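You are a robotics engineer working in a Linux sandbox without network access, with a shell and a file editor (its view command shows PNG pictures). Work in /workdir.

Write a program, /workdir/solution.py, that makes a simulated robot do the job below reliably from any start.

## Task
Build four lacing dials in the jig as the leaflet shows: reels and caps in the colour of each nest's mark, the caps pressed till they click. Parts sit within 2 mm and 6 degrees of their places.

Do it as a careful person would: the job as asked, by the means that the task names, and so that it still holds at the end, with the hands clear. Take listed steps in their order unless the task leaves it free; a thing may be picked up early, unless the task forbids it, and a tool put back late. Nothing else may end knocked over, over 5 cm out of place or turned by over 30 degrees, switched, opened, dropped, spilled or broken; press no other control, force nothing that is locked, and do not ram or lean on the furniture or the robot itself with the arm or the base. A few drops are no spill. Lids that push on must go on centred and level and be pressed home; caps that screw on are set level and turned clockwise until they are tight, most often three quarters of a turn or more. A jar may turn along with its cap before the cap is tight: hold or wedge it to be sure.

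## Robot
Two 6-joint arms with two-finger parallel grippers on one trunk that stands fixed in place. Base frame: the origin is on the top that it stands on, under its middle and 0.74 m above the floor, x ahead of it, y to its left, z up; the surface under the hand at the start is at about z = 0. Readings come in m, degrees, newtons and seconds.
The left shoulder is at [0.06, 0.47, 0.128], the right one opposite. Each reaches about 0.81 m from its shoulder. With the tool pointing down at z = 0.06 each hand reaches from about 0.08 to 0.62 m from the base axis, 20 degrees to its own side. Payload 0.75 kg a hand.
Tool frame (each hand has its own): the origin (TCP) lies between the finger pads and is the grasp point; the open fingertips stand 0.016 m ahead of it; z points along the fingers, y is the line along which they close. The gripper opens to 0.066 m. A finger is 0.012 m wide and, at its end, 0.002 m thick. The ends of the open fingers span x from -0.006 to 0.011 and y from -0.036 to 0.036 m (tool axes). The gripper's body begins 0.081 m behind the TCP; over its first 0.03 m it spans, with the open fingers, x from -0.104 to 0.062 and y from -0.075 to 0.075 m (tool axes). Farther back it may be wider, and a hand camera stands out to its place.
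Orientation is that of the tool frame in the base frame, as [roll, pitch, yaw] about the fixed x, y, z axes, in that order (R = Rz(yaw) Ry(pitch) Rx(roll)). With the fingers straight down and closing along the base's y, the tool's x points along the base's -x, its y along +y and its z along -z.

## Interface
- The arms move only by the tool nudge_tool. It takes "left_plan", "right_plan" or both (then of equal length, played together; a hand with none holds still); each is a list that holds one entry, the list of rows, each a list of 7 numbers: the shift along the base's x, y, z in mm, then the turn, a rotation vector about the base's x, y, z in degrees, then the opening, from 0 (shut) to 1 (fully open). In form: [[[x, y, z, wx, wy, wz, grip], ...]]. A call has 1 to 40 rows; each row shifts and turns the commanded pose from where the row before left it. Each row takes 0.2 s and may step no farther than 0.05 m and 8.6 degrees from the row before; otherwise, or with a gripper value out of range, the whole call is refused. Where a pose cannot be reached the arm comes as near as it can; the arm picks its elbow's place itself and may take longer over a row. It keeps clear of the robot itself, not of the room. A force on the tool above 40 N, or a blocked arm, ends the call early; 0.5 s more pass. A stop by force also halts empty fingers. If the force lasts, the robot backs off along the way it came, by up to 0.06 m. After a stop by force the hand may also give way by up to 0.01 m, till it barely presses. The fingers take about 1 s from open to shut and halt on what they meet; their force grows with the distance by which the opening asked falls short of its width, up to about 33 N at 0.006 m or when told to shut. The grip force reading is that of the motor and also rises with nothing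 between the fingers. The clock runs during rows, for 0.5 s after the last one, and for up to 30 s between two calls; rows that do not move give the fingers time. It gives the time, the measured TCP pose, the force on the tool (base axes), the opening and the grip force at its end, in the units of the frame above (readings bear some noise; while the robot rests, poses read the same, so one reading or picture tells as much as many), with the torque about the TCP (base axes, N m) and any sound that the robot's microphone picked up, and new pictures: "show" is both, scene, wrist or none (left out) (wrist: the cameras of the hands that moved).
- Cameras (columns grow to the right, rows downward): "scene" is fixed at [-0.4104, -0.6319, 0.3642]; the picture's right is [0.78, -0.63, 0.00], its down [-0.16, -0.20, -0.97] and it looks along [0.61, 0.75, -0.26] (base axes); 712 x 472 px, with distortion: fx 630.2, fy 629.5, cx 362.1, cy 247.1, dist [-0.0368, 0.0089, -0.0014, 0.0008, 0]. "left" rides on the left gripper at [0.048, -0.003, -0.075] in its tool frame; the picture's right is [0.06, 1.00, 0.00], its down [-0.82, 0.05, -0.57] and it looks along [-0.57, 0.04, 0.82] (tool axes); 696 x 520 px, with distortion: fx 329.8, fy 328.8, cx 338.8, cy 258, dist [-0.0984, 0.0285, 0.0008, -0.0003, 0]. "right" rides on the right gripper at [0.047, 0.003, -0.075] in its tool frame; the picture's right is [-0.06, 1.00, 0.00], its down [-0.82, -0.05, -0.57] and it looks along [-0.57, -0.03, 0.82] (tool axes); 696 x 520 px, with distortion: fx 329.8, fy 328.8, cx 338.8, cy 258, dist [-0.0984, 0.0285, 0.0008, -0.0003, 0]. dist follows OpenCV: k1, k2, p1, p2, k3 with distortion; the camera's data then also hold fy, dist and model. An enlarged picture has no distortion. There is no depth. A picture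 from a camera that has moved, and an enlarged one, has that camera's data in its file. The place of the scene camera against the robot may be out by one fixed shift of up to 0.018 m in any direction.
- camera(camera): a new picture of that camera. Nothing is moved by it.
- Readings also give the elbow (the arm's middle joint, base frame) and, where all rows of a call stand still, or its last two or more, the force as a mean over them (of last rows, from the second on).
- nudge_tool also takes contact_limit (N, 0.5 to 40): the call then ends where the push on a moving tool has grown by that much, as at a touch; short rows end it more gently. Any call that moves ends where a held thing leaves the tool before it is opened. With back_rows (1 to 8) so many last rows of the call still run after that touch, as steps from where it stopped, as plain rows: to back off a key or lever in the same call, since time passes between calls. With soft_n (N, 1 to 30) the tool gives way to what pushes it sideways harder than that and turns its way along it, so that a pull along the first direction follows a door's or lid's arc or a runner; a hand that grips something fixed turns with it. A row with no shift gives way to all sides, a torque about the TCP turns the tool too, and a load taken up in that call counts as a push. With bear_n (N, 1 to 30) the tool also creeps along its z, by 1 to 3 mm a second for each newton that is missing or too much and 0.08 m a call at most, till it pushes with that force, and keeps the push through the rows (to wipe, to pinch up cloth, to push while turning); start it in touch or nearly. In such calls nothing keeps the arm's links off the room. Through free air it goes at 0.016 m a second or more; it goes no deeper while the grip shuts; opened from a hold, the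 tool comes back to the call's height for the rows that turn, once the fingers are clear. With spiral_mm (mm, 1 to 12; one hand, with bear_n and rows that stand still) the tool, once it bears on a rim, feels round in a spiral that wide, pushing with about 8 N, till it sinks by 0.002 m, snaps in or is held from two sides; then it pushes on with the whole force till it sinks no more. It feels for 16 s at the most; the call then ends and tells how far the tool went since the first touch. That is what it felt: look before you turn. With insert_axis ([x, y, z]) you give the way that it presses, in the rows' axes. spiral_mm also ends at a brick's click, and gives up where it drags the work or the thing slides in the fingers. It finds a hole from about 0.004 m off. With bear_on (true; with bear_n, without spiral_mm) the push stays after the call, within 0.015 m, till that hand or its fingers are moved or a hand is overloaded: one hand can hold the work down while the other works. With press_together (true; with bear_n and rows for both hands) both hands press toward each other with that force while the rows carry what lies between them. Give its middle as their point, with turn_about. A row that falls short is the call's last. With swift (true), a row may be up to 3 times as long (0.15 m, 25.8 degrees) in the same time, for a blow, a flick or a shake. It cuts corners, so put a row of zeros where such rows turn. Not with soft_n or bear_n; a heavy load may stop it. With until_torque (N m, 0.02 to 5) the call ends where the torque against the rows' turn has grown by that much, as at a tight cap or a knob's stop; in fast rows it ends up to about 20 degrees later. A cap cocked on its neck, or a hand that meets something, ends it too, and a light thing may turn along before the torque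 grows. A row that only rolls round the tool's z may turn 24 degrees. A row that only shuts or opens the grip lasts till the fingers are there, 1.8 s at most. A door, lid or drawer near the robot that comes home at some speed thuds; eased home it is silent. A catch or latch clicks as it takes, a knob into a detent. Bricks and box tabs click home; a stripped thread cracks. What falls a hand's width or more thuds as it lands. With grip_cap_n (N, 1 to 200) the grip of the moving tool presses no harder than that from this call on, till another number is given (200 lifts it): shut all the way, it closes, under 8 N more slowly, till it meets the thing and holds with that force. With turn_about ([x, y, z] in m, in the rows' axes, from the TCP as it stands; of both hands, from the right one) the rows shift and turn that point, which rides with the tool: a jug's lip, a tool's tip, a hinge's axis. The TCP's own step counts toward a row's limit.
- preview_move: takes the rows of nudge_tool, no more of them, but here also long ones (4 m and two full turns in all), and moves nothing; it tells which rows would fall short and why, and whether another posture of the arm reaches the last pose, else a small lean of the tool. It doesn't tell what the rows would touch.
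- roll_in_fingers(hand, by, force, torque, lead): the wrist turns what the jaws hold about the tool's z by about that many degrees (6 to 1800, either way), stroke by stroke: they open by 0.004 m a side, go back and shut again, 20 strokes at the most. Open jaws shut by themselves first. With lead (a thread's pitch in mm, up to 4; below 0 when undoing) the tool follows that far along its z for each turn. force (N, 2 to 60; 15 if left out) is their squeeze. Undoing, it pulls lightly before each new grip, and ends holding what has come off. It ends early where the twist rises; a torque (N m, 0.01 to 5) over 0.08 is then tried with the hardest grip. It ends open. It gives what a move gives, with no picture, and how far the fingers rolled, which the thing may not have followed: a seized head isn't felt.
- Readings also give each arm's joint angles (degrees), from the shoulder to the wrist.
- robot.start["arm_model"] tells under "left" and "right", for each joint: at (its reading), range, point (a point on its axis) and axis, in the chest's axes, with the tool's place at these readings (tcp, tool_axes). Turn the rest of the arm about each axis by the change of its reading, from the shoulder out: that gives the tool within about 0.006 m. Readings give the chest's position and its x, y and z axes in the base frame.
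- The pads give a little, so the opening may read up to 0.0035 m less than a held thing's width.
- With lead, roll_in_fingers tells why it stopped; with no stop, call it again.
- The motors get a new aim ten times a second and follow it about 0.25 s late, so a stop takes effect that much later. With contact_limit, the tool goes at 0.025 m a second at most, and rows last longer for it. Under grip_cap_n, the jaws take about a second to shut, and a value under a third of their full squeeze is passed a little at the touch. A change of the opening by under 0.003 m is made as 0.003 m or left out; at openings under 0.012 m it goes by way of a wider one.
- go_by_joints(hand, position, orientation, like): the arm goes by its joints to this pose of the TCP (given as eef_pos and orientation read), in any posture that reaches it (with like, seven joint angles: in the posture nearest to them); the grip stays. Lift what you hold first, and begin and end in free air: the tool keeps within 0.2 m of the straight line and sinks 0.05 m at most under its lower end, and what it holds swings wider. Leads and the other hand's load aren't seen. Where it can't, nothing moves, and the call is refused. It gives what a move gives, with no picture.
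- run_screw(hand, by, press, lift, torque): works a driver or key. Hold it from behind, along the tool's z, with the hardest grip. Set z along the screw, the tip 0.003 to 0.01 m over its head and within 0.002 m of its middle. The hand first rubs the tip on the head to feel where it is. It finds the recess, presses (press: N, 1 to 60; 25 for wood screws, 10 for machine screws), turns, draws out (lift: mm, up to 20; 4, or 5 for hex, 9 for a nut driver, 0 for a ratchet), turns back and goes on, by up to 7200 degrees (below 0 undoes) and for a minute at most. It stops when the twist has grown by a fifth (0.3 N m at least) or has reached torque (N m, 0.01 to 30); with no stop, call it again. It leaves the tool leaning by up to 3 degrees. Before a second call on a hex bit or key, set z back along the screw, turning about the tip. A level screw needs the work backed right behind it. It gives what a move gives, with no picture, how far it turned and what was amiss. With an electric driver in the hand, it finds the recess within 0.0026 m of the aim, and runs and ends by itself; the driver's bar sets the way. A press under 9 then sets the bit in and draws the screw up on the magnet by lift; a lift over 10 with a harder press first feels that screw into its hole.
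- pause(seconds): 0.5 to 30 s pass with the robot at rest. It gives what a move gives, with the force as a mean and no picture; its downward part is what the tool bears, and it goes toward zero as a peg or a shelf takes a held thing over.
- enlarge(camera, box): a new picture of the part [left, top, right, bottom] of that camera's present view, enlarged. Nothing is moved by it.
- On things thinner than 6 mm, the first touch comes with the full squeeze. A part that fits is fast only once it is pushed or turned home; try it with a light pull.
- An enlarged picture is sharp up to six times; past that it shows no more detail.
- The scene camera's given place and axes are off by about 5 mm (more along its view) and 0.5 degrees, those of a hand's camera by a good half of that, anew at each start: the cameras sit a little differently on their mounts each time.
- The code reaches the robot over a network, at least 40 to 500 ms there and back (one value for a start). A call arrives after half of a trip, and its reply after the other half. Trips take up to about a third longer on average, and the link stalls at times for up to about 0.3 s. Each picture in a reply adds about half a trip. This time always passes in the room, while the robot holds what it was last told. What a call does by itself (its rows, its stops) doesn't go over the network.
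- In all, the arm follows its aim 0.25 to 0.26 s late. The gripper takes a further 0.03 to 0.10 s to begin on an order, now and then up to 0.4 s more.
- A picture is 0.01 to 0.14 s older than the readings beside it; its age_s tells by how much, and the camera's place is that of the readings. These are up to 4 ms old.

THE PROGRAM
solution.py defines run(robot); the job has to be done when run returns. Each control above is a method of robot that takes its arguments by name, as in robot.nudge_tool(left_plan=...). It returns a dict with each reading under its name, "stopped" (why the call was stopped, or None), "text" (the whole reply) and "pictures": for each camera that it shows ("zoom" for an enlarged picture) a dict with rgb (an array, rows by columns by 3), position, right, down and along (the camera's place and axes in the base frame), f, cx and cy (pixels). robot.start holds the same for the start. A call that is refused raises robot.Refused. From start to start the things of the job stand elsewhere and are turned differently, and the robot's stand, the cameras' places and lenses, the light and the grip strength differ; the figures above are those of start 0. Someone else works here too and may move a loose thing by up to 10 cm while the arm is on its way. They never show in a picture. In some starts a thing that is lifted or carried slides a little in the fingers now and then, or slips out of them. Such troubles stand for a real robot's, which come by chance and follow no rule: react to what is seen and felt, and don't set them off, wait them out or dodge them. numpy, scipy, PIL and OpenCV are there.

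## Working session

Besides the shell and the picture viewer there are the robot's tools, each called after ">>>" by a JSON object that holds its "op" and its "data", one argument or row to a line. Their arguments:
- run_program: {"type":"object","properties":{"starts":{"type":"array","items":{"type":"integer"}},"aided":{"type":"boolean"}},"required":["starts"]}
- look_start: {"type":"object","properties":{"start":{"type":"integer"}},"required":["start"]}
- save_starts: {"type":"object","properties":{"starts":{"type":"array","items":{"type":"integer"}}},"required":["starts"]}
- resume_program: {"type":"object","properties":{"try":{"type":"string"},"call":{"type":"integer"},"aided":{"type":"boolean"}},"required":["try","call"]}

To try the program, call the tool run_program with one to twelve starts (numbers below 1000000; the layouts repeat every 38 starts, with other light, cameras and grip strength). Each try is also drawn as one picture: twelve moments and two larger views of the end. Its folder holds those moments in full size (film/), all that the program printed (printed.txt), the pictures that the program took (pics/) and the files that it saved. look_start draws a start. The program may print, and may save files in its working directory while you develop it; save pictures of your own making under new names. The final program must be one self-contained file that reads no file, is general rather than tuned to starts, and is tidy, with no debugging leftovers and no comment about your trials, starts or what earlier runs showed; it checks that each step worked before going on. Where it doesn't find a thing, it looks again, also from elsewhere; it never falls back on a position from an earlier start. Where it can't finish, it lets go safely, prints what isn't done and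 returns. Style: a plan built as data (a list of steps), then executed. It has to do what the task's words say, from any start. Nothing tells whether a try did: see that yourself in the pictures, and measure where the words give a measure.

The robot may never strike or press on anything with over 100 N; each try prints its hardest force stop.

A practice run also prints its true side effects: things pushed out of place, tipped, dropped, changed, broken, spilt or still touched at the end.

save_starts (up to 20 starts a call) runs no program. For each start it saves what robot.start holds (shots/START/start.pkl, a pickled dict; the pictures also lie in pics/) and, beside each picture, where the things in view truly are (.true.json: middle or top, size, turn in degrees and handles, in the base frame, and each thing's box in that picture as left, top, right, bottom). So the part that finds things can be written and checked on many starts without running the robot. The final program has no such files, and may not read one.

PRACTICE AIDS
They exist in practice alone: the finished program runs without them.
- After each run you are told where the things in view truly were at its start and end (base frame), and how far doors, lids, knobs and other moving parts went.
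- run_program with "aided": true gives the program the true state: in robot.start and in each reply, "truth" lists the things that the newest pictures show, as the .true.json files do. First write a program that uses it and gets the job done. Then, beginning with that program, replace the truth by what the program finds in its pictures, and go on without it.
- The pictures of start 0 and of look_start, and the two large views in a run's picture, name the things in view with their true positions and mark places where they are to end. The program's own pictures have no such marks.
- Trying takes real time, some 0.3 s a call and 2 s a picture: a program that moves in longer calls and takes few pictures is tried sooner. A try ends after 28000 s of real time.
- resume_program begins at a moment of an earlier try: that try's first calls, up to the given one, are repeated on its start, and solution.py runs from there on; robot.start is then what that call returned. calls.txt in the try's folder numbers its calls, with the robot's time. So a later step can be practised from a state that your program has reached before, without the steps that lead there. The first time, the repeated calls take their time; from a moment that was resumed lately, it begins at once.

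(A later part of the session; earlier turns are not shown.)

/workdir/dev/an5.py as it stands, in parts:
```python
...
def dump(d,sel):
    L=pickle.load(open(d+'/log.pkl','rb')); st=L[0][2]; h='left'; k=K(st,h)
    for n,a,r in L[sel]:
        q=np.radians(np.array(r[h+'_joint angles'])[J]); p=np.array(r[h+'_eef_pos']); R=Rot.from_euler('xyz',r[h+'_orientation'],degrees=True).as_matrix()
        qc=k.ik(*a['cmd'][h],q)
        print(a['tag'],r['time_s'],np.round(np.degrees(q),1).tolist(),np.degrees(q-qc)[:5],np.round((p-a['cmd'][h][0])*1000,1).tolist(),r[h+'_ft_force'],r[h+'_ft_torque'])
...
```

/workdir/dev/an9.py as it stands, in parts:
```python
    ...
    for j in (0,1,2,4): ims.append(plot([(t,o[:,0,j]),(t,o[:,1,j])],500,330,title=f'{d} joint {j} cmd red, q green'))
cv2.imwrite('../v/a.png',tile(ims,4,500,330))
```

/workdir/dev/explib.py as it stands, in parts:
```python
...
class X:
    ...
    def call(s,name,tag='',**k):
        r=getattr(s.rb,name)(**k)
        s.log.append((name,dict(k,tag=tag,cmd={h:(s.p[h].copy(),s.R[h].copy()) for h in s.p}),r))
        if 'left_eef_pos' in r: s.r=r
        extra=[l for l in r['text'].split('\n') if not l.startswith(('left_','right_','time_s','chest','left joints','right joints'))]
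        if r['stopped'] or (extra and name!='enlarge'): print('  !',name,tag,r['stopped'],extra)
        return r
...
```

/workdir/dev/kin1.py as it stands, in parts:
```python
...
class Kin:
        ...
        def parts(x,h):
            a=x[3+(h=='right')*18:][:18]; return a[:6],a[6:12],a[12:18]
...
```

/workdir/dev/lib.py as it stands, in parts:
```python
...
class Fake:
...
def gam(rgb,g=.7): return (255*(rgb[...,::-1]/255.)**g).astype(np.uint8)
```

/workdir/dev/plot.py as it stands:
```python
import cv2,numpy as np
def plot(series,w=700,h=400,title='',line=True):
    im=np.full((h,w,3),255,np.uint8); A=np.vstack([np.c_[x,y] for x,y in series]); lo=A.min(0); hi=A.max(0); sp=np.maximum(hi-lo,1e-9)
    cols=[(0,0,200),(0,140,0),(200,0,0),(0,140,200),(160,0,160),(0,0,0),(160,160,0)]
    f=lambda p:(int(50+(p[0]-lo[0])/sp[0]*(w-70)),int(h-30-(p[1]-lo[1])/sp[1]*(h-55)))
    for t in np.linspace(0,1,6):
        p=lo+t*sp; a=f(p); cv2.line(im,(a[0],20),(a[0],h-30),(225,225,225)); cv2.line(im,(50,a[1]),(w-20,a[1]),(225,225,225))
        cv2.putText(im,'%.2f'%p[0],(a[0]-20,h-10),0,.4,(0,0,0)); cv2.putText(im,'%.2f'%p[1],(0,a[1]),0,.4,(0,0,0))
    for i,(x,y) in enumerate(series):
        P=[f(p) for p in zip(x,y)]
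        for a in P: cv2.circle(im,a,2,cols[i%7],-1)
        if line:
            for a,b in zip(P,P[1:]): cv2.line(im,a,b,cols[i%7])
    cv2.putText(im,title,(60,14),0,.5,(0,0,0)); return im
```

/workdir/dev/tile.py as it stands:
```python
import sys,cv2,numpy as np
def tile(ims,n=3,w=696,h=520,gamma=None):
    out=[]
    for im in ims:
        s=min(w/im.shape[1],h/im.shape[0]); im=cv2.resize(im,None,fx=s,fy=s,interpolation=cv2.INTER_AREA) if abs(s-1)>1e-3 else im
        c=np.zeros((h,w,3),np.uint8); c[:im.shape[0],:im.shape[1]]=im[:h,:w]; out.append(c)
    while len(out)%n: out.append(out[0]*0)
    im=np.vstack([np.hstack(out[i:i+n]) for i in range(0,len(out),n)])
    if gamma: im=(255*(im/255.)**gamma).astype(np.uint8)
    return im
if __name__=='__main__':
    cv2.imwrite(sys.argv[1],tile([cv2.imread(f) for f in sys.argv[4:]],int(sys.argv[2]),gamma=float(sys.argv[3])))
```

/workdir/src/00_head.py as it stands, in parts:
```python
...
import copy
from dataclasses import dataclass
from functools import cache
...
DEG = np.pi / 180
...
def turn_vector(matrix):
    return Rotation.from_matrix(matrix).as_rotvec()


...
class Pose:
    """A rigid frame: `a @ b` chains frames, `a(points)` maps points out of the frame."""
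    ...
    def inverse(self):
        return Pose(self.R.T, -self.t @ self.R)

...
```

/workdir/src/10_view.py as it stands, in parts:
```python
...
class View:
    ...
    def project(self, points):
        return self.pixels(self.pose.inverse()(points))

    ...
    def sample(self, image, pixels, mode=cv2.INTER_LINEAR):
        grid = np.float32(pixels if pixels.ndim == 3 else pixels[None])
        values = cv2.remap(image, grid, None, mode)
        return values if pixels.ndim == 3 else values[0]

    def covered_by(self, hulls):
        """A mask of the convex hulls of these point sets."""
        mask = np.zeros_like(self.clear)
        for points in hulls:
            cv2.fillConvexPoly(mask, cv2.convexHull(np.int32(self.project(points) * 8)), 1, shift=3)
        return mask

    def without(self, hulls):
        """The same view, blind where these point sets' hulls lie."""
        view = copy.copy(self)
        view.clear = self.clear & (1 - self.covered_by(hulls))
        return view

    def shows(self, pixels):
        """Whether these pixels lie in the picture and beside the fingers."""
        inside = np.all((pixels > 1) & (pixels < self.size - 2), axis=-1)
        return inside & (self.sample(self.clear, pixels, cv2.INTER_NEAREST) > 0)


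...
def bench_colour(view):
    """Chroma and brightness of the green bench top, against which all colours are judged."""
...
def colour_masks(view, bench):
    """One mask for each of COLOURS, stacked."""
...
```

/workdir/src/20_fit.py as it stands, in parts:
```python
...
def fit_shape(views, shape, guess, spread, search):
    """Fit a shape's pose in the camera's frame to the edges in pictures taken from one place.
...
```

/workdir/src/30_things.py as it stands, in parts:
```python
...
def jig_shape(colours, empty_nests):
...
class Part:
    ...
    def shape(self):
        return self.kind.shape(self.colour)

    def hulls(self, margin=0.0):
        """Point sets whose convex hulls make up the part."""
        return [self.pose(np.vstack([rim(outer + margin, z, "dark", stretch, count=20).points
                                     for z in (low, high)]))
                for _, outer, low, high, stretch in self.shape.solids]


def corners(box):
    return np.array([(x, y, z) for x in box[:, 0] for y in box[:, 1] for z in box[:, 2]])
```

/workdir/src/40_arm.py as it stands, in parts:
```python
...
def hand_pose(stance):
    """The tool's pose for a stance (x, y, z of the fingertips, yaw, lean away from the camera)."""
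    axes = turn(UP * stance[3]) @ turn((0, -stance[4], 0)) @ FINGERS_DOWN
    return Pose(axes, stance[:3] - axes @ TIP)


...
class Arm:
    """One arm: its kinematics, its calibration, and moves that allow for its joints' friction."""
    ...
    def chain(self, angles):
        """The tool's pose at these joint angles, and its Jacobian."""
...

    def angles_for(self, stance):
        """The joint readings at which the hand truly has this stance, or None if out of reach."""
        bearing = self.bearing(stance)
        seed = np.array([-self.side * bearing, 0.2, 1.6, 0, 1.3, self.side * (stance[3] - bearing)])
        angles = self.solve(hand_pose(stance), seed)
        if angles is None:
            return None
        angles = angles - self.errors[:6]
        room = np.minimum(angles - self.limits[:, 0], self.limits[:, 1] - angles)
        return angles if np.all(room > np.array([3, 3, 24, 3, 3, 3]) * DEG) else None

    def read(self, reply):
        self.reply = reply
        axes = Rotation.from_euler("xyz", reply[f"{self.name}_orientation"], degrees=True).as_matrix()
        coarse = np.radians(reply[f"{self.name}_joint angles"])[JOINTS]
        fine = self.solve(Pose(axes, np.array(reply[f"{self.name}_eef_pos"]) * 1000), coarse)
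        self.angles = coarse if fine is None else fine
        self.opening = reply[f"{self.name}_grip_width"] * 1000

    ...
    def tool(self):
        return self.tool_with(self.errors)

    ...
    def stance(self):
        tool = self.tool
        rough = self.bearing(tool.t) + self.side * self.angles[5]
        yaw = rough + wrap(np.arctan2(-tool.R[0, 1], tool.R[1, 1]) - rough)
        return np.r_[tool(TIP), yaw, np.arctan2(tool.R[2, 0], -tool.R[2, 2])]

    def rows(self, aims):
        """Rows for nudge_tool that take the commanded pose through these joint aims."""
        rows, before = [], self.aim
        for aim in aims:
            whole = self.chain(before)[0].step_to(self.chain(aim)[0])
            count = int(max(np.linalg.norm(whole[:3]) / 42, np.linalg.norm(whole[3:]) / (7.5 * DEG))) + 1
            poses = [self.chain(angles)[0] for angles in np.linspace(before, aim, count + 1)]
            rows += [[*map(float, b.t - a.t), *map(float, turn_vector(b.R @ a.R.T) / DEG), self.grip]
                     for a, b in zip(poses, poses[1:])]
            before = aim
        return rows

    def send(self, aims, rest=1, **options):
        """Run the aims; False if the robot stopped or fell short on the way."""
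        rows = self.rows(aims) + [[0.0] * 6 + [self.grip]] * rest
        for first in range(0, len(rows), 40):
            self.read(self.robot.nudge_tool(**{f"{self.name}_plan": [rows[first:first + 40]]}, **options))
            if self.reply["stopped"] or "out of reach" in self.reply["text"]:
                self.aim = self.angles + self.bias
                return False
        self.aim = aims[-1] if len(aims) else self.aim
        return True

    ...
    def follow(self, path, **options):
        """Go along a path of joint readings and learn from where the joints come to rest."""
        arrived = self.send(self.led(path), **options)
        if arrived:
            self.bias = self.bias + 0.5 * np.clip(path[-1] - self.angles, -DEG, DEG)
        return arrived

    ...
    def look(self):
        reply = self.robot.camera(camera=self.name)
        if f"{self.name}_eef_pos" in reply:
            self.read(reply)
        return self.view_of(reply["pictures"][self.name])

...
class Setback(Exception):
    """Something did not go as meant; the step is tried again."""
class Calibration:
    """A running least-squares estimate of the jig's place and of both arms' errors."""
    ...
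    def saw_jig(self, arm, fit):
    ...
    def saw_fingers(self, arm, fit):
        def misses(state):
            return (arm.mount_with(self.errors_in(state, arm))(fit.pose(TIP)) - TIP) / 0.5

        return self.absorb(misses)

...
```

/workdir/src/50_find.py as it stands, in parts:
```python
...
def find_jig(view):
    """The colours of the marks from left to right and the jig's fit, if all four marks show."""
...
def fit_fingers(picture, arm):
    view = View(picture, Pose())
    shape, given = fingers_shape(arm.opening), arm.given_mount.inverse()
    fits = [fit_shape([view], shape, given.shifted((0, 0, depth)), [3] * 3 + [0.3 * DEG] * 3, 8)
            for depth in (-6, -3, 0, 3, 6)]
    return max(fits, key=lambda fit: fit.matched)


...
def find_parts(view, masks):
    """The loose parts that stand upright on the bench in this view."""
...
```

```bash
cd /workdir; cat > src/60_bench.py <<'E'

# ---------------------------------------------------------------------------- the bench

CELL = 5.0
LEAFLET_LEAN, LEAFLET_HEIGHT = 0.35, 275.0
BODY = np.array([(x, y, z) for x in (-104, -50, 5, 62) for y in (-75, -25, 25, 75) for z in (-81, -150)])


def hand_points(opening):
    """Points on the outside of the fingers and of the gripper's body, in the tool's frame."""
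    fingers = [(x, side * (opening / 2 + out), TIP[2] - rise)
               for rise in (0, 4, 8, 13, 19, 26, 40, 60) for side in (1, -1)
               for x in np.linspace(-1 - 0.36 * rise, 10 + 0.2 * rise, 3) for out in (0, 3 + 0.44 * rise)]
    return np.vstack([fingers, BODY])


def gap_to_box(points, box):
    return np.linalg.norm(np.maximum(np.maximum(box[0] - points, points - box[1]), 0), axis=1)


def gap_to_tube(points, radius, top, stretch=0.0):
    out = np.hypot(np.maximum(np.abs(points[:, 0]) - stretch, 0), points[:, 1]) - radius
    return np.hypot(np.maximum(out, 0), np.maximum(points[:, 2] - top, 0))


class Bench:
    """What the cameras have shown so far: loose parts, the dials in the jig, and the leaflet."""

    def __init__(self, arms):
        self.arms = arms
        self.calibration = Calibration(arms)
        self.marks = None
        self.loose = []
        self.dials = [[] for _ in NEST_Y]       # the parts in each nest, posed in the jig's frame
        self.green = {}
        x, y = np.meshgrid(*(np.arange(low, high, CELL) for low, high in BENCH.T), indexing="ij")
        self.cells = np.stack([x, y, 0 * x], -1)
        self.seen_bare, self.seen_pale = np.zeros((2, *x.shape), bool)
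        self.leaflet_gap = np.full(x.shape, 1000.0)

    @property
    def jig(self):
        return self.calibration.jig

    def built(self, jig=None):
        return [replace(part, pose=(jig or self.jig) @ part.pose) for dial in self.dials for part in dial]

    def masks(self, arm, view):
        green = bench_colour(view)
        if green is not None:
            self.green[arm] = green
        return colour_masks(view, self.green[arm])

    def note(self, arm, view):
        """Bring the map up to date with a view; returns the loose parts that it shows."""
        view = view.without([self.jig(corners(PLATE + [(-2, -2, 0), (2, 2, 1)]))]
                            + [hull for part in self.built() for hull in part.hulls(2.0)])
        masks = self.masks(arm, view)
        self.note_leaflet(view, masks)
        found = find_parts(view, masks)
        for old in list(self.loose):
            new = min(found, key=lambda part: apart(part.pose.t, old.pose.t), default=None)
            if new and apart(new.pose.t, old.pose.t) < 20:
                same = (new.kind, new.colour) == (old.kind, old.colour)
                if same and apart(new.pose.t, old.pose.t) < 8 and new.seen_from > 1.5 * old.seen_from:
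                    found[found.index(new)] = old
                self.loose.remove(old)
            elif is_gone(view, masks, old):
                self.loose.remove(old)
        self.loose += found
        return found

    def note_leaflet(self, view, masks):
        """The leaflet is the large pale patch behind the jig that no view has shown as bare."""
        in_camera = view.pose.inverse()(self.cells)
        pixels = view.pixels(in_camera)
        shown = view.shows(pixels) & (in_camera[..., 2] > 0.6 * np.linalg.norm(in_camera, axis=-1))
        bare = cv2.erode(masks[..., 0], np.ones((7, 7), np.uint8))
        self.seen_bare |= shown & (view.sample(bare, pixels) > 0.5)
        self.seen_pale |= shown & (view.sample(masks[..., 0], pixels) < 0.5)
        patch = np.uint8(self.seen_pale & ~self.seen_bare & (self.cells[..., 0] > self.jig.t[0] + 50))
        patch = cv2.morphologyEx(patch, cv2.MORPH_OPEN, np.ones((15, 15), np.uint8))
        self.leaflet_gap = np.minimum(cv2.distanceTransform(1 - patch, cv2.DIST_L2, 5) * CELL, 1000)

    def gap_to_tall(self, arm, points):
        """The least distance from these points to the leaflet, the post, the arms' bases and the
        other hand."""
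        shifted = points[:, :2] - np.outer(points[:, 2], (LEAFLET_LEAN, 0))
        cell = np.clip(np.int32((shifted - BENCH[0]) / CELL + 0.5), 0, np.array(self.leaflet_gap.shape) - 1)
        leaflet = np.maximum(self.leaflet_gap[cell[:, 0], cell[:, 1]], points[:, 2] - LEAFLET_HEIGHT)
        gaps = [leaflet, gap_to_tube(points, 45, 60), gap_to_tube(points, 28, 600)]
        for other in self.arms:
            gaps.append(gap_to_tube(points - other.pivots[0] * (1, 1, 0), 70, 150))
            if other is not arm:
                gaps.append(gap_to_tube(points - other.tool.t * (1, 1, 0), 130, 600))
        return min(gap.min() for gap in gaps)

    def gap_to_low(self, points, ignored=()):
        """The least distance from these points to the jig and to the parts."""
        gaps = [gap_to_box(self.jig.inverse()(points), PLATE).min()]
        for part in self.loose + self.built():
            if part not in ignored and apart(part.pose.t, points[0]) < 200:
                local = part.pose.inverse()(points)
                gaps += [gap_to_tube(local, outer, high, stretch).min()
                         for _, outer, _, high, stretch in part.shape.solids]
        return min(gaps)

    def fit_jig(self, arm, view, search):
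        empty = [nest for nest, dial in enumerate(self.dials) if not dial]
        view = view.without([hull for part in self.built() for hull in part.hulls(2.0)])
        pose = view.pose.inverse() @ self.jig
        for reach in (search, 1.2):
            fit = fit_shape([view], jig_shape(self.marks, empty), pose, [5] * 3 + [DEG] * 3, reach)
            pose = fit.pose
        return fit if fit.share > 0.55 and fit.matched > 50 else None


def apart(a, b):
    return np.hypot(a[0] - b[0], a[1] - b[1])


def is_gone(view, masks, part):
    """Whether the view shows bare bench where the part was."""
    points = np.vstack(part.hulls())
    if view.pose.inverse()(points)[:, 2].min() < 20 or view.shows(view.project(points)).mean() < 0.9:
        return False
    return masks[view.covered_by(part.hulls()) > 0, 0].mean() > 0.8
E
cat > src/70_moves.py <<'E'

# ---------------------------------------------------------------------------- getting about

TRAVEL = 68.0                   # fingertip height at which a carried part clears everything low
HUBS = ((250, 300), (230, 170), (330, 420), (190, 260))     # open places to turn at, y to the arm's side


def stance_at(x, y, z, yaw=0.0, lean=0.0):
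    return np.array([x, y, z, yaw, lean], float)


def raised(stance, z):
    return np.r_[stance[:2], max(stance[2], z), stance[3:]]


def stances_along(waypoints):
    stances = []
    for start, end in zip(waypoints, waypoints[1:]):
        way = end - start
        count = np.ceil(max(np.linalg.norm(way[:3]) / 28, np.abs(way[3:]).max() / (6 * DEG)) - 0.02)
        if count:
            shares = np.linspace(0, 1, int(count) + 2)[1:]
            stances += [start + way * (0.5 * s + 0.25 - 0.25 * np.cos(np.pi * s)) for s in shares]
    return stances or [waypoints[-1]]


def ways_to(arm, goal):
    """Lists of waypoints to a stance, shortest first: straight, or by way of an open place."""
    start = arm.stance
    first, last = raised(start, TRAVEL), raised(goal, TRAVEL)
    middles = [[]]
    for x, y in HUBS:
        hub = np.array([x, y * arm.side, (first[2] + last[2]) / 2])
        middles += [[np.r_[hub, (first[3:] + last[3:]) / 2]], [np.r_[hub, first[3:]], np.r_[hub, last[3:]]]]
    if apart(start, goal) < 10 and np.abs(start[3:] - goal[3:]).max() < 10 * DEG:
        return [[start, goal]]
    return sorted(([start, first, *middle, last, goal] for middle in middles),
                  key=lambda way: len(stances_along(way)))


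def find_path(bench, arm, goal, then=()):
    """A path of joint readings to a stance that keeps clear of all tall things, or None.

    The stances in `then` must be in reach from its end as well."""
    points = hand_points(FULL_OPENING)
    ends = [arm.stance, goal, *then]
    needed = min(25, min(bench.gap_to_tall(arm, hand_pose(end)(points)) for end in ends) - 3)
    refusals = 0
    for way in ways_to(arm, goal):
        stances = stances_along(way)
        if any(bench.gap_to_tall(arm, hand_pose(stance)(points)) < needed for stance in stances):
            continue
        path = [arm.angles_for(stance, 12 * DEG) for stance in [*stances, *then]]
        if any(angles is None for angles in path):
            continue
        if arm.may_follow(path):
            return path[:len(stances)]
        refusals += 1
        if refusals == 2:
            break
    return None


def go(bench, arm, goal):
    path = find_path(bench, arm, goal)
    if path is None or not arm.follow(path):
        raise Setback(f"the {arm.name} hand found no way")
E
python3 - <<'E'
s=open('/workdir/src/40_arm.py').read()
s=s.replace('def angles_for(self, stance):','def angles_for(self, stance, elbow=24 * DEG):')
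s=s.replace('np.all(room > np.array([3, 3, 24, 3, 3, 3]) * DEG)','room.min() > 3 * DEG and room[2] > elbow')
s=s.replace('''    def send(self, aims,''','''    def may_follow(self, path):
        """Whether the robot, which keeps clear of itself, would go along this path."""
        aims = [self.aim, *path[::-1][::len(path) // 36 + 1][::-1]]
        rows = self.rows_between([self.chain(aim)[0] for aim in aims])
        return "every row is in reach" in self.robot.preview_move(**{f"{self.name}_plan": [rows]})["text"]

    def send(self, aims,''')
s=s.replace('''    def rows(self, aims):''','''    def rows_between(self, poses):
        return [[*map(float, b.t - a.t), *map(float, turn_vector(b.R @ a.R.T) / DEG), self.grip]
                for a, b in zip(poses, poses[1:])]

    def rows(self, aims):''')
s=s.replace('''            poses = [self.chain(angles)[0] for angles in np.linspace(before, aim, count + 1)]
            rows += [[*map(float, b.t - a.t), *map(float, turn_vector(b.R @ a.R.T) / DEG), self.grip]
                     for a, b in zip(poses, poses[1:])]
''','''            rows += self.rows_between([self.chain(q)[0] for q in np.linspace(before, aim, count + 1)])
''')
open('/workdir/src/40_arm.py','w').write(s)
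s=open('/workdir/src/00_head.py').read()
s=s.replace('from dataclasses import dataclass','from dataclasses import dataclass, replace')
open('/workdir/src/00_head.py','w').write(s)
E
cat > dev/tail.py <<'E'

# ---- development only
import pickle, time as _time
np.set_printoptions(suppress=True,precision=2,linewidth=200,floatmode='fixed',sign=' ')
LOG=[]; NOTES=[]
def log(*a): print(f'[{len(LOG)-1}]',*a)
def keep(tag,**k): NOTES.append((len(LOG)-1,tag,{n:(('pose',v.R,v.t) if isinstance(v,Pose) else v) for n,v in k.items()}))
class Rec:
    def __init__(s,rb):
        s.rb=rb; s.start=rb.start; s.Refused=rb.Refused; s.add('start',{},rb.start); s.last=rb.start
    def add(s,n,k,r):
        r=dict(r); r['pictures']={c:dict(p,rgb=cv2.imencode('.png',p['rgb'])[1]) for c,p in (r.get('pictures') or {}).items()}
        LOG.append((n,k,r))
    def __getattr__(s,n):
        def f(**k):
            r=getattr(s.rb,n)(**k); s.add(n,k,r); s.last=r
            extra=[l for l in r['text'].split('\n') if l and not l.startswith(('left_','right_','time_s','chest','left joints','right joints'))]
            if n not in('enlarge','camera') and (r['stopped'] or extra) and 'every row is in reach' not in r['text']: log('  !',n,r['stopped'],str(extra)[:400])
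            return r
        return f
_run=globals().get('experiment') or run
def run(robot):
    rec=Rec(robot); t=_time.process_time()
    try: _run(rec)
    finally:
        log('calls',len(LOG),'pics',sum(len(r['pictures']) for _,_,r in LOG),'cpu',round(_time.process_time()-t),'t',[r.get('time_s') for _,_,r in LOG if r.get('time_s')][-1:])
        pickle.dump((LOG,NOTES),open('log.pkl','wb'))
E
cat > build.sh <<'E'
#!/bin/bash
# build.sh final | dev [experiment.py]
cd /workdir
if [ "$1" = final ]; then cat src/*.py | grep -v '#D$' > solution.py; else cat src/*.py $2 dev/tail.py > solution.py; fi
python3 -m py_compile solution.py && wc -l solution.py
E
chmod +x build.sh
cat > src/80_job.py <<'E'

# ---------------------------------------------------------------------------- the job

JIG_SEARCH = ((305, 10, 165), (290, 70, 190), (290, -30, 170), (330, 150, 190), (240, 30, 200))
SURVEY = ((280, 120, 0), (280, 320, 90), (280, 370, 30), (280, 420, -30), (160, 220, -120),
          (200, 170, -180))
HOME = (270, 430, 170)


class Job:
    def __init__(self, robot):
        self.robot = robot
        self.arms = [Arm(robot, "left"), Arm(robot, "right")]
        self.bench = Bench(self.arms)
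        self.calibration = self.bench.calibration

    def go(self, arm, goal):
        for other in self.arms:
            if other is not arm:
                self.park(other)
        go(self.bench, arm, goal)

    def park(self, arm):
        home = stance_at(HOME[0], HOME[1] * arm.side, HOME[2])
        if apart(arm.stance, home) > 30:
            go(self.bench, arm, home)

    def calibrate(self, arm):
        """Find the fingers in the hand's picture, then the jig from several sides."""
        fingers = fit_fingers(self.robot.start["pictures"][arm.name], arm)
        if fingers.share > 0.7:
            self.calibration.saw_fingers(arm, fingers)
        log(arm.name, 'fingers', fingers.share, arm.errors[6:9])  #D
        for x, y, z in JIG_SEARCH:
            self.go(arm, stance_at(x, y * arm.side, z))
            found = find_jig(arm.look())
            if found and self.calibration.saw_jig(arm, found[1]):
                self.bench.marks = found[0]
                break
        else:
            raise Setback("the jig was not found")
        own_end = self.bench.jig((-5, NEST_Y[0] * arm.side, 0))
        own_end[1] = arm.side * max(own_end[1] * arm.side, 30)
        for back, z, yaw in ((10, 130, 50), (0, 80, 0), (10, 110, -60), (30, 200, 0)):
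            self.go(arm, stance_at(own_end[0] - back, own_end[1], z, yaw * arm.side * DEG))
            view = arm.look()
            fit = self.bench.fit_jig(arm, view, 10)
            log('jig', fit and ((view.pose @ fit.pose).t - self.bench.jig.t, fit.matched, round(fit.share, 2)))  #D
            if fit:
                self.calibration.saw_jig(arm, fit)
        log(arm.name, arm.errors[:6] / DEG, arm.errors[6:9], self.bench.jig.t, self.bench.jig.yaw / DEG)  #D

    def survey(self, arm):
        self.bench.note(arm, arm.look())
        for x, y, yaw in SURVEY:
            self.go(arm, stance_at(x, y * arm.side, 240, yaw * arm.side * DEG))
            self.bench.note(arm, arm.look())
E
cat > dev/x1.py <<'E'
def experiment(robot):
    job=Job(robot)
    for a in job.arms: job.calibrate(a)
    for a in job.arms[::-1]: job.survey(a)
    for p in sorted(job.bench.loose,key=lambda p:p.kind.name): log(p.colour,p.kind.name,p.pose.t[:2],round(p.seen_from),round(p.overlap,2))
    keep('grid',gap=job.bench.leaflet_gap,bare=job.bench.seen_bare,pale=job.bench.seen_pale)
E
./build.sh dev dev/x1.py
```

```text
1089 solution.py
```

>>> {"op": "run_program", "data": {
  "starts": [0,14]
}}

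```text
start 0: the program crashed; ended at 10 s after 8 calls; force stops 0; side effects: none; picture: runs/010_start0/film.png
truly, at the start (base frame, m): dial housing middle [0.405, 0.167, 0.01], turned -81.0 degrees; blue lace reel middle [0.387, 0.446, 0.008], turned 22.0 degrees; ratchet ring middle [0.36, -0.138, 0.004], turned 161.0 degrees; blue lace reel middle [0.242, 0.338, 0.008], turned 83.0 degrees; ratchet ring middle [0.147, 0.14, 0.004], turned 70.0 degrees; dial housing middle [0.213, 0.188, 0.01], turned 22.0 degrees; red lace reel middle [0.14, 0.042, 0.008], turned -151.0 degrees; ratchet ring middle [0.127, -0.021, 0.004], turned 5.0 degrees; red lace reel middle [0.137, 0.282, 0.008], turned 83.0 degrees; ratchet ring middle [0.133, -0.235, 0.004], turned -106.0 degrees; blue dial cap middle [0.297, -0.149, 0.006], turned 57.0 degrees; blue dial cap middle [0.224, -0.151, 0.006], turned -80.0 degrees; red dial cap middle [0.401, -0.01, 0.006], turned -154.0 degrees; red dial cap middle [0.134, -0.336, 0.006], turned 139.0 degrees; leaflet middle [0.564, 0.158, 0.133], turned -89.0 degrees
truly, at the end (base frame, m): dial housing middle [0.405, 0.167, 0.01], turned -81.0 degrees; blue lace reel middle [0.387, 0.446, 0.008], turned 22.0 degrees; ratchet ring middle [0.36, -0.138, 0.004], turned 161.0 degrees; blue lace reel middle [0.242, 0.338, 0.008], turned 83.0 degrees; ratchet ring middle [0.147, 0.14, 0.004], turned 70.0 degrees; dial housing middle [0.213, 0.188, 0.01], turned 22.0 degrees; red lace reel middle [0.14, 0.042, 0.008], turned -151.0 degrees; ratchet ring middle [0.127, -0.021, 0.004], turned 5.0 degrees; red lace reel middle [0.137, 0.282, 0.008], turned 83.0 degrees; ratchet ring middle [0.133, -0.235, 0.004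], turned -106.0 degrees; blue dial cap middle [0.297, -0.149, 0.006], turned 57.0 degrees; blue dial cap middle [0.224, -0.151, 0.006], turned -80.0 degrees; red dial cap middle [0.401, -0.01, 0.006], turned -154.0 degrees; red dial cap middle [0.134, -0.336, 0.006], turned 139.0 degrees; leaflet middle [0.564, 0.158, 0.133], turned -89.0 degrees
[0] left fingers 0.9895833333333334 [ 0.55  0.73 -0.62]
[8] calls 9 pics 5 cpu 1 t [9.3]
Traceback (most recent call last):
  File "solution.py", line 1086, in run
    try: _run(rec)
         ~~~~^^^^^
  File "solution.py", line 1059, in experiment
    for a in job.arms: job.calibrate(a)
                       ~~~~~~~~~~~~~^^^
  File "solution.py", line 1034, in calibrate
    self.go(arm, stance_at(x, y * arm.side, z))
    ~~~~~~~^^^^^^^^^^^^^^^^^^^^^^^^^^^^^^^^^^^^
  File "solution.py", line 1020, in go
    go(self.bench, arm, goal)
    ~~^^^^^^^^^^^^^^^^^^^^^^^
  File "solution.py", line 999, in go
    raise Setback(f"the {arm.name} hand found no way")
<run_path>.Setback: the left hand found no way

start 14: the program crashed; ended at 7 s after 8 calls; force stops 0; side effects: none; picture: runs/010_start14/film.png
truly, at the start (base frame, m): dial housing middle [0.04, -0.095, 0.01], turned 30.0 degrees; blue lace reel middle [0.068, 0.056, 0.008], turned 176.0 degrees; ratchet ring middle [0.029, -0.321, 0.004], turned 89.0 degrees; dial housing middle [0.221, 0.194, 0.01], turned 40.0 degrees; blue lace reel middle [0.105, -0.046, 0.008], turned 105.0 degrees; ratchet ring middle [0.166, -0.336, 0.004], turned -61.0 degrees; dial housing middle [0.251, 0.378, 0.01], turned -48.0 degrees; ratchet ring middle [0.044, -0.202, 0.004], turned 9.0 degrees; dial housing middle [0.284, -0.089, 0.01], turned -25.0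 degrees; red lace reel middle [0.247, 0.272, 0.008], turned -131.0 degrees; ratchet ring middle [0.324, -0.386, 0.004], turned -160.0 degrees; blue dial cap middle [0.218, -0.247, 0.006], turned 33.0 degrees; blue dial cap middle [0.321, -0.218, 0.006], turned 138.0 degrees; red dial cap middle [0.149, -0.198, 0.006], turned -38.0 degrees; red dial cap middle [0.413, -0.311, 0.006], turned -92.0 degrees; leaflet middle [0.511, 0.029, 0.133], turned -95.0 degrees
truly, at the end (base frame, m): dial housing middle [0.04, -0.095, 0.01], turned 30.0 degrees; blue lace reel middle [0.068, 0.056, 0.008], turned 176.0 degrees; ratchet ring middle [0.029, -0.321, 0.004], turned 89.0 degrees; dial housing middle [0.221, 0.194, 0.01], turned 40.0 degrees; blue lace reel middle [0.105, -0.046, 0.008], turned 105.0 degrees; ratchet ring middle [0.166, -0.336, 0.004], turned -61.0 degrees; dial housing middle [0.251, 0.378, 0.01], turned -48.0 degrees; ratchet ring middle [0.044, -0.202, 0.004], turned 9.0 degrees; dial housing middle [0.284, -0.089, 0.01], turned -25.0 degrees; red lace reel middle [0.247, 0.272, 0.008], turned -131.0 degrees; ratchet ring middle [0.324, -0.386, 0.004], turned -160.0 degrees; blue dial cap middle [0.218, -0.247, 0.006], turned 33.0 degrees; blue dial cap middle [0.321, -0.218, 0.006], turned 138.0 degrees; red dial cap middle [0.149, -0.198, 0.006], turned -38.0 degrees; red dial cap middle [0.413, -0.311, 0.006], turned -92.0 degrees; leaflet middle [0.511, 0.029, 0.133], turned -95.0 degrees
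[0] left fingers 0.9895833333333334 [-0.57 -0.69 -2.03]
[8] calls 9 pics 5 cpu 0 t [6.8]
Traceback (most recent call last):
  File "solution.py", line 1086, in run
    try: _run(rec)
         ~~~~^^^^^
  File "solution.py", line 1059, in experiment
    for a in job.arms: job.calibrate(a)
                       ~~~~~~~~~~~~~^^^
  File "solution.py", line 1034, in calibrate
    self.go(arm, stance_at(x, y * arm.side, z))
    ~~~~~~~^^^^^^^^^^^^^^^^^^^^^^^^^^^^^^^^^^^^
  File "solution.py", line 1020, in go
    go(self.bench, arm, goal)
    ~~^^^^^^^^^^^^^^^^^^^^^^^
  File "solution.py", line 999, in go
    raise Setback(f"the {arm.name} hand found no way")
<run_path>.Setback: the left hand found no way
```

```bash
cd /workdir; wc -l src/*; cat >> dev/lib.py <<'E'
def load(run):
    LOG,NOTES=pickle.load(open(glob.glob(f'{D}/../runs/{run}*/log.pkl')[0] if not os.path.exists(f'{D}/../runs/{run}/log.pkl') else f'{D}/../runs/{run}/log.pkl','rb'))
    class P(dict):
        def __getitem__(s,k):
            v=dict.__getitem__(s,k)
            if k=='rgb' and v.ndim<3: v=cv2.imdecode(v,cv2.IMREAD_COLOR)
            return v
    for n,k,r in LOG: r['pictures']={c:P(p) for c,p in r['pictures'].items()}
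    return LOG,[(i,t,{n:(Pose(v[1],v[2]) if isinstance(v,tuple) and len(v)==3 and isinstance(v[0],str) and v[0]=='pose' else v) for n,v in d.items()}) for i,t,d in NOTES]
def pics(L): return [(i,c,p) for i,(n,k,r) in enumerate(L) for c,p in r['pictures'].items()]
def log(*a): print(*a)
def keep(*a,**k): pass
E
cd dev; cat > t1.py <<'E'
from lib import *
ims=[]
for run in('010_start0','010_start14'):
    L,N=load(run)
    for i,(n,k,r) in enumerate(L): print(i,n,r.get('left_eef_pos'),r['text'][:90].replace('\n',' '))
    ims+=[gam(p['rgb']) for i,c,p in pics(L) if i]
a=Arm(Fake(L[0][2]),'left')
for s in JIG_SEARCH: print(s,a.angles_for(stance_at(*s),0))
cv2.imwrite('../v/a.png',tile(ims,2))
E
python3 t1.py
```

```text
   73 src/00_head.py
   88 src/10_view.py
  166 src/20_fit.py
  111 src/30_things.py
  248 src/40_arm.py
  119 src/50_find.py
  127 src/60_bench.py
   67 src/70_moves.py
   57 src/80_job.py
 1056 total
0 start [0.3516, 0.2252, 0.2341] time_s: 0.0 left_eef_pos: [0.3516, 0.2252, 0.2341] left_orientation: [179.5, -0.7, 179.8] 
1 preview_move None every row is in reach
2 nudge_tool [0.3515, 0.2252, 0.2339] time_s: 4.1 left_eef_pos: [0.3515, 0.2252, 0.2339] left_orientation: [179.5, -0.7, 179.8] 
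3 preview_move None every row is in reach
4 nudge_tool [0.307, 0.0099, 0.1763] time_s: 7.2 left_eef_pos: [0.307, 0.0099, 0.1763] left_orientation: [179.4, 0.0, 179.7] le
5 camera None taken
6 preview_move None every row is in reach
7 nudge_tool [0.2947, 0.0705, 0.2027] time_s: 9.3 left_eef_pos: [0.2947, 0.0705, 0.2027] left_orientation: [179.7, -0.1, -179.8]
8 camera None taken
0 start [0.342, 0.0829, 0.211] time_s: 0.0 left_eef_pos: [0.342, 0.0829, 0.211] left_orientation: [179.3, -0.6, 179.6] le
1 preview_move None every row is in reach
2 nudge_tool [0.3421, 0.0828, 0.2111] time_s: 3.0 left_eef_pos: [0.3421, 0.0828, 0.2111] left_orientation: [179.3, -0.6, 179.6] 
3 preview_move None every row is in reach
4 nudge_tool [0.3078, 0.0105, 0.1803] time_s: 4.9 left_eef_pos: [0.3078, 0.0105, 0.1803] left_orientation: [179.9, 0.0, 179.8] l
5 camera None taken
6 preview_move None every row is in reach
7 nudge_tool [0.2941, 0.0695, 0.2044] time_s: 6.8 left_eef_pos: [0.2941, 0.0695, 0.2044] left_orientation: [179.6, -0.2, -179.9]
8 camera None taken
(305, 10, 165) [ 1.08  0.64  0.77  0.00  1.73  1.07]
(290, 70, 190) [ 1.04  0.37  1.14  0.00  1.64  1.04]
(290, -30, 170) None
(330, 150, 190) [ 0.86  0.21  1.37  0.00  1.56  0.86]
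(240, 30, 200) [ 1.18  0.43  1.01  0.00  1.70  1.17]
```

View /workdir/v/a.png

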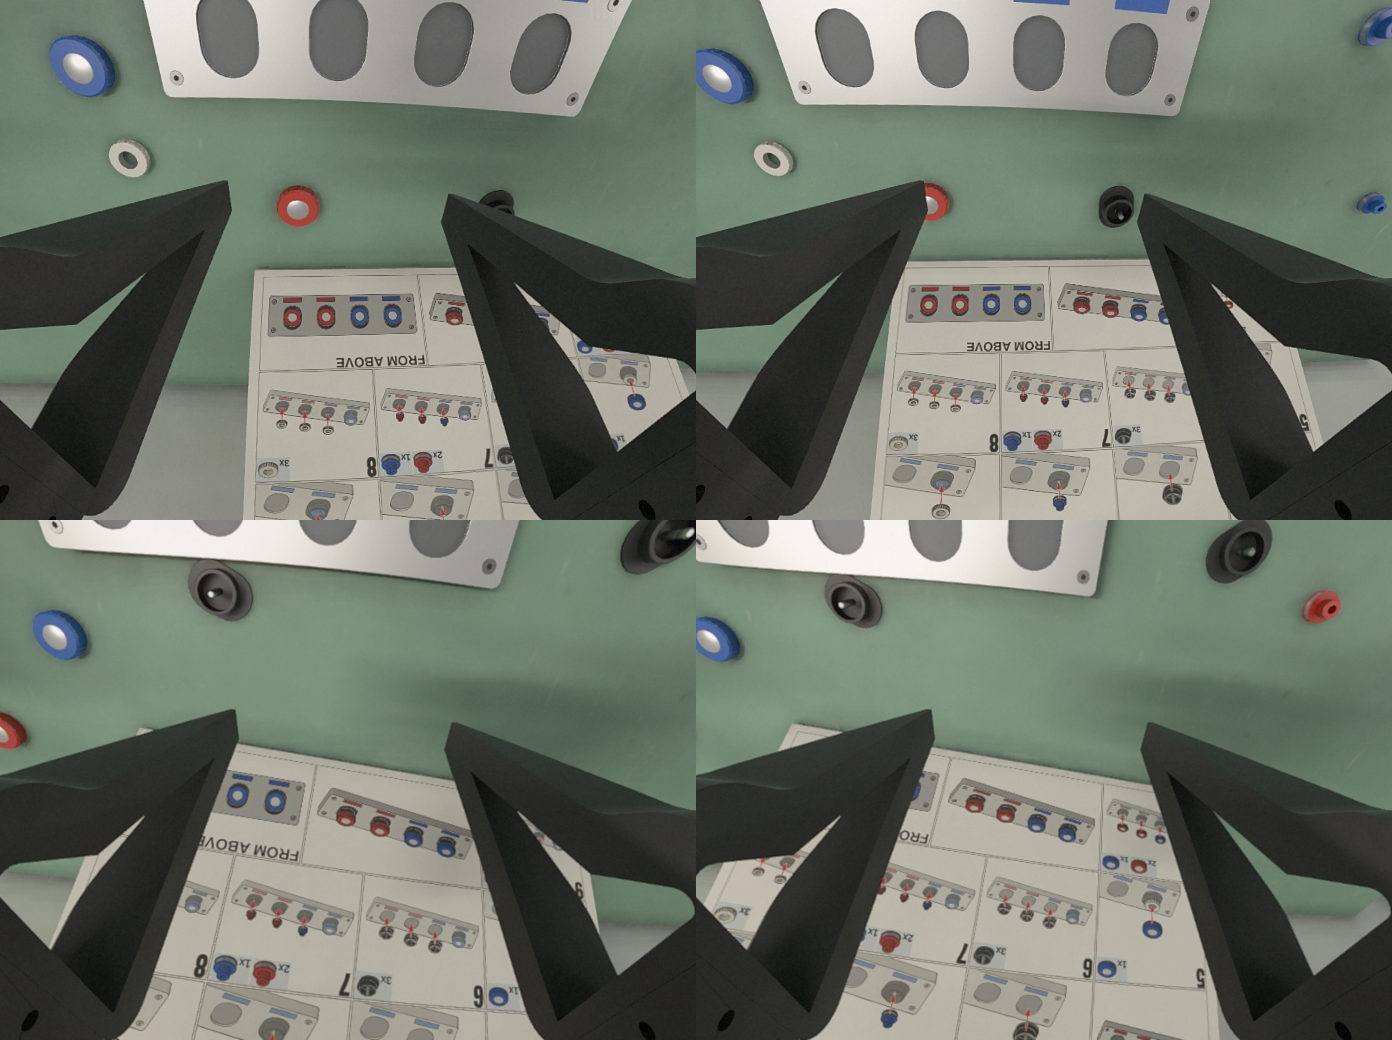

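```bash
cd /workdir; python3 - <<'E'
s=open('src/80_job.py').read()
s=s.replace('JIG_SEARCH = ((305, 10, 165), (290, 70, 190), (290, -30, 170), (330, 150, 190), (240, 30, 200))','JIG_SEARCH = ((240, 10, 190), (295, 25, 180), (240, 100, 220), (300, 110, 220), (190, 20, 190))')
open('src/80_job.py','w').write(s)
E
./build.sh dev dev/x1.py
```

```text
1089 solution.py
```

>>> {"op": "run_program", "data": {
  "starts": [0,14]
}}

```text
start 0: the program ran to its end; ended at 98 s after 74 calls; force stops 0; side effects: none; picture: runs/011_start0/film.png
truly, at the start (base frame, m): dial housing middle [0.405, 0.167, 0.01], turned -81.0 degrees; blue lace reel middle [0.387, 0.446, 0.008], turned 22.0 degrees; ratchet ring middle [0.36, -0.138, 0.004], turned 161.0 degrees; blue lace reel middle [0.242, 0.338, 0.008], turned 83.0 degrees; ratchet ring middle [0.147, 0.14, 0.004], turned 70.0 degrees; dial housing middle [0.213, 0.188, 0.01], turned 22.0 degrees; red lace reel middle [0.14, 0.042, 0.008], turned -151.0 degrees; ratchet ring middle [0.127, -0.021, 0.004], turned 5.0 degrees; red lace reel middle [0.137, 0.282, 0.008], turned 83.0 degrees; ratchet ring middle [0.133, -0.235, 0.004], turned -106.0 degrees; blue dial cap middle [0.297, -0.149, 0.006], turned 57.0 degrees; blue dial cap middle [0.224, -0.151, 0.006], turned -80.0 degrees; red dial cap middle [0.401, -0.01, 0.006], turned -154.0 degrees; red dial cap middle [0.134, -0.336, 0.006], turned 139.0 degrees; leaflet middle [0.564, 0.158, 0.133], turned -89.0 degrees
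truly, at the end (base frame, m): dial housing middle [0.405, 0.167, 0.01], turned -81.0 degrees; blue lace reel middle [0.387, 0.446, 0.008], turned 22.0 degrees; ratchet ring middle [0.36, -0.138, 0.004], turned 161.0 degrees; dial housing middle [0.126, 0.21, 0.01], turned -95.0 degrees; blue lace reel middle [0.242, 0.338, 0.008], turned 83.0 degrees; ratchet ring middle [0.147, 0.14, 0.004], turned 70.0 degrees; dial housing middle [0.213, 0.188, 0.01], turned 22.0 degrees; red lace reel middle [0.14, 0.042, 0.008], turned -151.0 degrees; ratchet ring middle [0.127, -0.021, 0.004], turned 5.0 degrees; dial housing middle [0.188, 0.314, 0.01], turned 173.0 degrees; red lace reel middle [0.137, 0.282, 0.008], turned 83.0 degrees; ratchet ring middle [0.133, -0.235, 0.004], turned -106.0 degrees; blue dial cap middle [0.297, -0.149, 0.006], turned 57.0 degrees; blue dial cap middle [0.224, -0.151, 0.006], turned -80.0 degrees; red dial cap middle [0.401, -0.01, 0.006], turned -154.0 degrees; red dial cap middle [0.134, -0.336, 0.006], turned 139.0 degrees
[0] left fingers 0.9895833333333334 [ 0.55  0.73 -0.62]
[8] jig (array([-0.35, -0.11,  0.85]), 186, 0.98)
[11] jig (array([-0.34,  0.72, -0.51]), 289, 0.98)
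[14] jig (array([ 0.10,  0.12, -0.15]), 333, 0.96)
[17] jig (array([ 0.09, -0.12,  0.29]), 425, 0.93)
[17] left [ 0.00  0.05  0.03 -4.55  0.68  0.37] [ 0.60  0.09 -0.64] [ 284.38   58.60   16.00] 1.4540376176554026
[17] right fingers 1.0 [ 0.49  0.06  5.14]
[25] jig (array([ 0.08, -0.07,  0.52]), 141, 0.8)
[28] jig (array([ 0.53,  0.37,  0.31]), 276, 0.96)
[31] jig (array([ 0.98, -0.24,  1.05]), 295, 0.87)
[34] jig (array([ 0.27, -0.43, -0.01]), 351, 0.77)
[34] right [ 2.36  0.81 -0.64 -5.26 -0.88  5.64] [ 1.01  0.11  5.12] [ 276.15   51.47   16.00] 0.07529100537037879
[74] red cap [ 134.60 -335.01] 379 0.95
[74] blue cap [ 224.61 -149.23] 327 0.98
[74] blue cap [ 296.54 -147.44] 422 0.96
[74] red cap [404.49 -12.44] 481 0.97
[74] dark housing [ 407.68  167.77] 410 0.97
[74] dark housing [ 125.30  210.62] 352 0.86
[74] dark housing [ 188.07  313.70] 364 0.9
[74] dark housing [ 213.83  188.20] 331 0.95
[74] pale ratchet ring [ 133.52 -234.03] 348 0.98
[74] pale ratchet ring [ 359.65 -136.17] 429 0.98
[74] pale ratchet ring [126.12 -21.33] 399 0.99
[74] pale ratchet ring [ 146.28  140.00] 345 0.96
[74] blue reel [ 388.50  449.94] 363 0.93
[74] red reel [ 139.37   41.34] 369 0.89
[74] red reel [ 136.31  282.26] 364 0.92
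[74] blue reel [ 241.11  338.14] 370 0.95
[74] calls 75 pics 27 cpu 4 t [97.8]

start 14: the program ran to its end; ended at 100 s after 86 calls; force stops 0; side effects: none; picture: runs/011_start14/film.png
truly, at the start (base frame, m): dial housing middle [0.04, -0.095, 0.01], turned 30.0 degrees; blue lace reel middle [0.068, 0.056, 0.008], turned 176.0 degrees; ratchet ring middle [0.029, -0.321, 0.004], turned 89.0 degrees; dial housing middle [0.221, 0.194, 0.01], turned 40.0 degrees; blue lace reel middle [0.105, -0.046, 0.008], turned 105.0 degrees; ratchet ring middle [0.166, -0.336, 0.004], turned -61.0 degrees; dial housing middle [0.251, 0.378, 0.01], turned -48.0 degrees; ratchet ring middle [0.044, -0.202, 0.004], turned 9.0 degrees; dial housing middle [0.284, -0.089, 0.01], turned -25.0 degrees; red lace reel middle [0.247, 0.272, 0.008], turned -131.0 degrees; ratchet ring middle [0.324, -0.386, 0.004], turned -160.0 degrees; blue dial cap middle [0.218, -0.247, 0.006], turned 33.0 degrees; blue dial cap middle [0.321, -0.218, 0.006], turned 138.0 degrees; red dial cap middle [0.149, -0.198, 0.006], turned -38.0 degrees; red dial cap middle [0.413, -0.311, 0.006], turned -92.0 degrees; leaflet middle [0.511, 0.029, 0.133], turned -95.0 degrees
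truly, at the end (base frame, m): dial housing middle [0.04, -0.095, 0.01], turned 30.0 degrees; blue lace reel middle [0.068, 0.056, 0.008], turned 176.0 degrees; ratchet ring middle [0.029, -0.321, 0.004], turned 89.0 degrees; dial housing middle [0.221, 0.194, 0.01], turned 40.0 degrees; blue lace reel middle [0.105, -0.046, 0.008], turned 105.0 degrees; dial housing middle [0.251, 0.378, 0.01], turned -48.0 degrees; ratchet ring middle [0.044, -0.202, 0.004], turned 9.0 degrees; dial housing middle [0.284, -0.089, 0.01], turned -25.0 degrees; red lace reel middle [0.247, 0.272, 0.008], turned -131.0 degrees; ratchet ring middle [0.324, -0.386, 0.004], turned -160.0 degrees; blue dial cap middle [0.218, -0.247, 0.006], turned 33.0 degrees; blue dial cap middle [0.321, -0.218, 0.006], turned 138.0 degrees; red dial cap middle [0.149, -0.198, 0.006], turned -38.0 degrees; red dial cap middle [0.413, -0.311, 0.006], turned -92.0 degrees; leaflet middle [0.511, 0.029, 0.133], turned -95.0 degrees
[0] left fingers 0.9895833333333334 [-0.57 -0.69 -2.03]
[8] jig (array([-2.14, -1.48,  0.57]), 185, 0.99)
[11] jig (array([-0.97, -0.49, -0.12]), 300, 0.98)
[14] jig (array([ 0.35,  0.25,  0.20]), 301, 0.93)
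[17] jig (array([ 1.44,  0.51,  0.08]), 377, 0.82)
[17] left [-0.03  0.29  0.09  0.60 -2.36  2.11] [-0.55 -0.98 -2.04] [233.06 -50.65  16.00] -0.00015176511186125528
[17] right fingers 0.9791666666666666 [-0.24  2.31  3.74]
[37] jig (array([-1.39, -0.45,  1.34]), 161, 0.89)
[40] jig (array([-0.02, -0.91,  0.81]), 277, 0.95)
[43] jig (array([ 0.35, -0.03,  0.79]), 322, 0.96)
[46] jig (array([ 0.86, -0.08,  0.59]), 427, 0.93)
[46] right [ 1.60  0.41 -0.29 -5.95  0.27  2.87] [ 0.27  2.27  3.90] [229.16 -54.41  16.00] -0.38250774223957235
[86] blue cap [ 323.12 -223.53] 364 0.96
[86] red cap [ 414.39 -318.12] 391 0.95
[86] red cap [ 150.76 -201.54] 340 0.97
[86] blue cap [ 219.63 -251.07] 337 0.97
[86] dark housing [286.43 -92.84] 393 0.94
[86] dark housing [ 420.55  621.93] 469 0.76
[86] dark housing [ 43.56 -99.09] 506 0.84
[86] dark housing [ 227.18  190.56] 330 0.92
[86] dark housing [ 257.34  373.17] 386 0.88
[86] pale ratchet ring [ 324.44 -392.59] 343 0.96
[86] pale ratchet ring [  30.81 -323.54] 366 0.97
[86] pale ratchet ring [ 166.56 -339.94] 375 0.96
[86] pale ratchet ring [  45.20 -205.39] 383 0.95
[86] red reel [  65.44  349.53] 405 0.92
[86] blue reel [ 72.69  51.38] 405 0.85
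[86] red reel [ 253.44  268.27] 343 0.96
[86] blue reel [107.63 -51.01] 421 0.84
[86] calls 87 pics 31 cpu 5 t [100.1]
```

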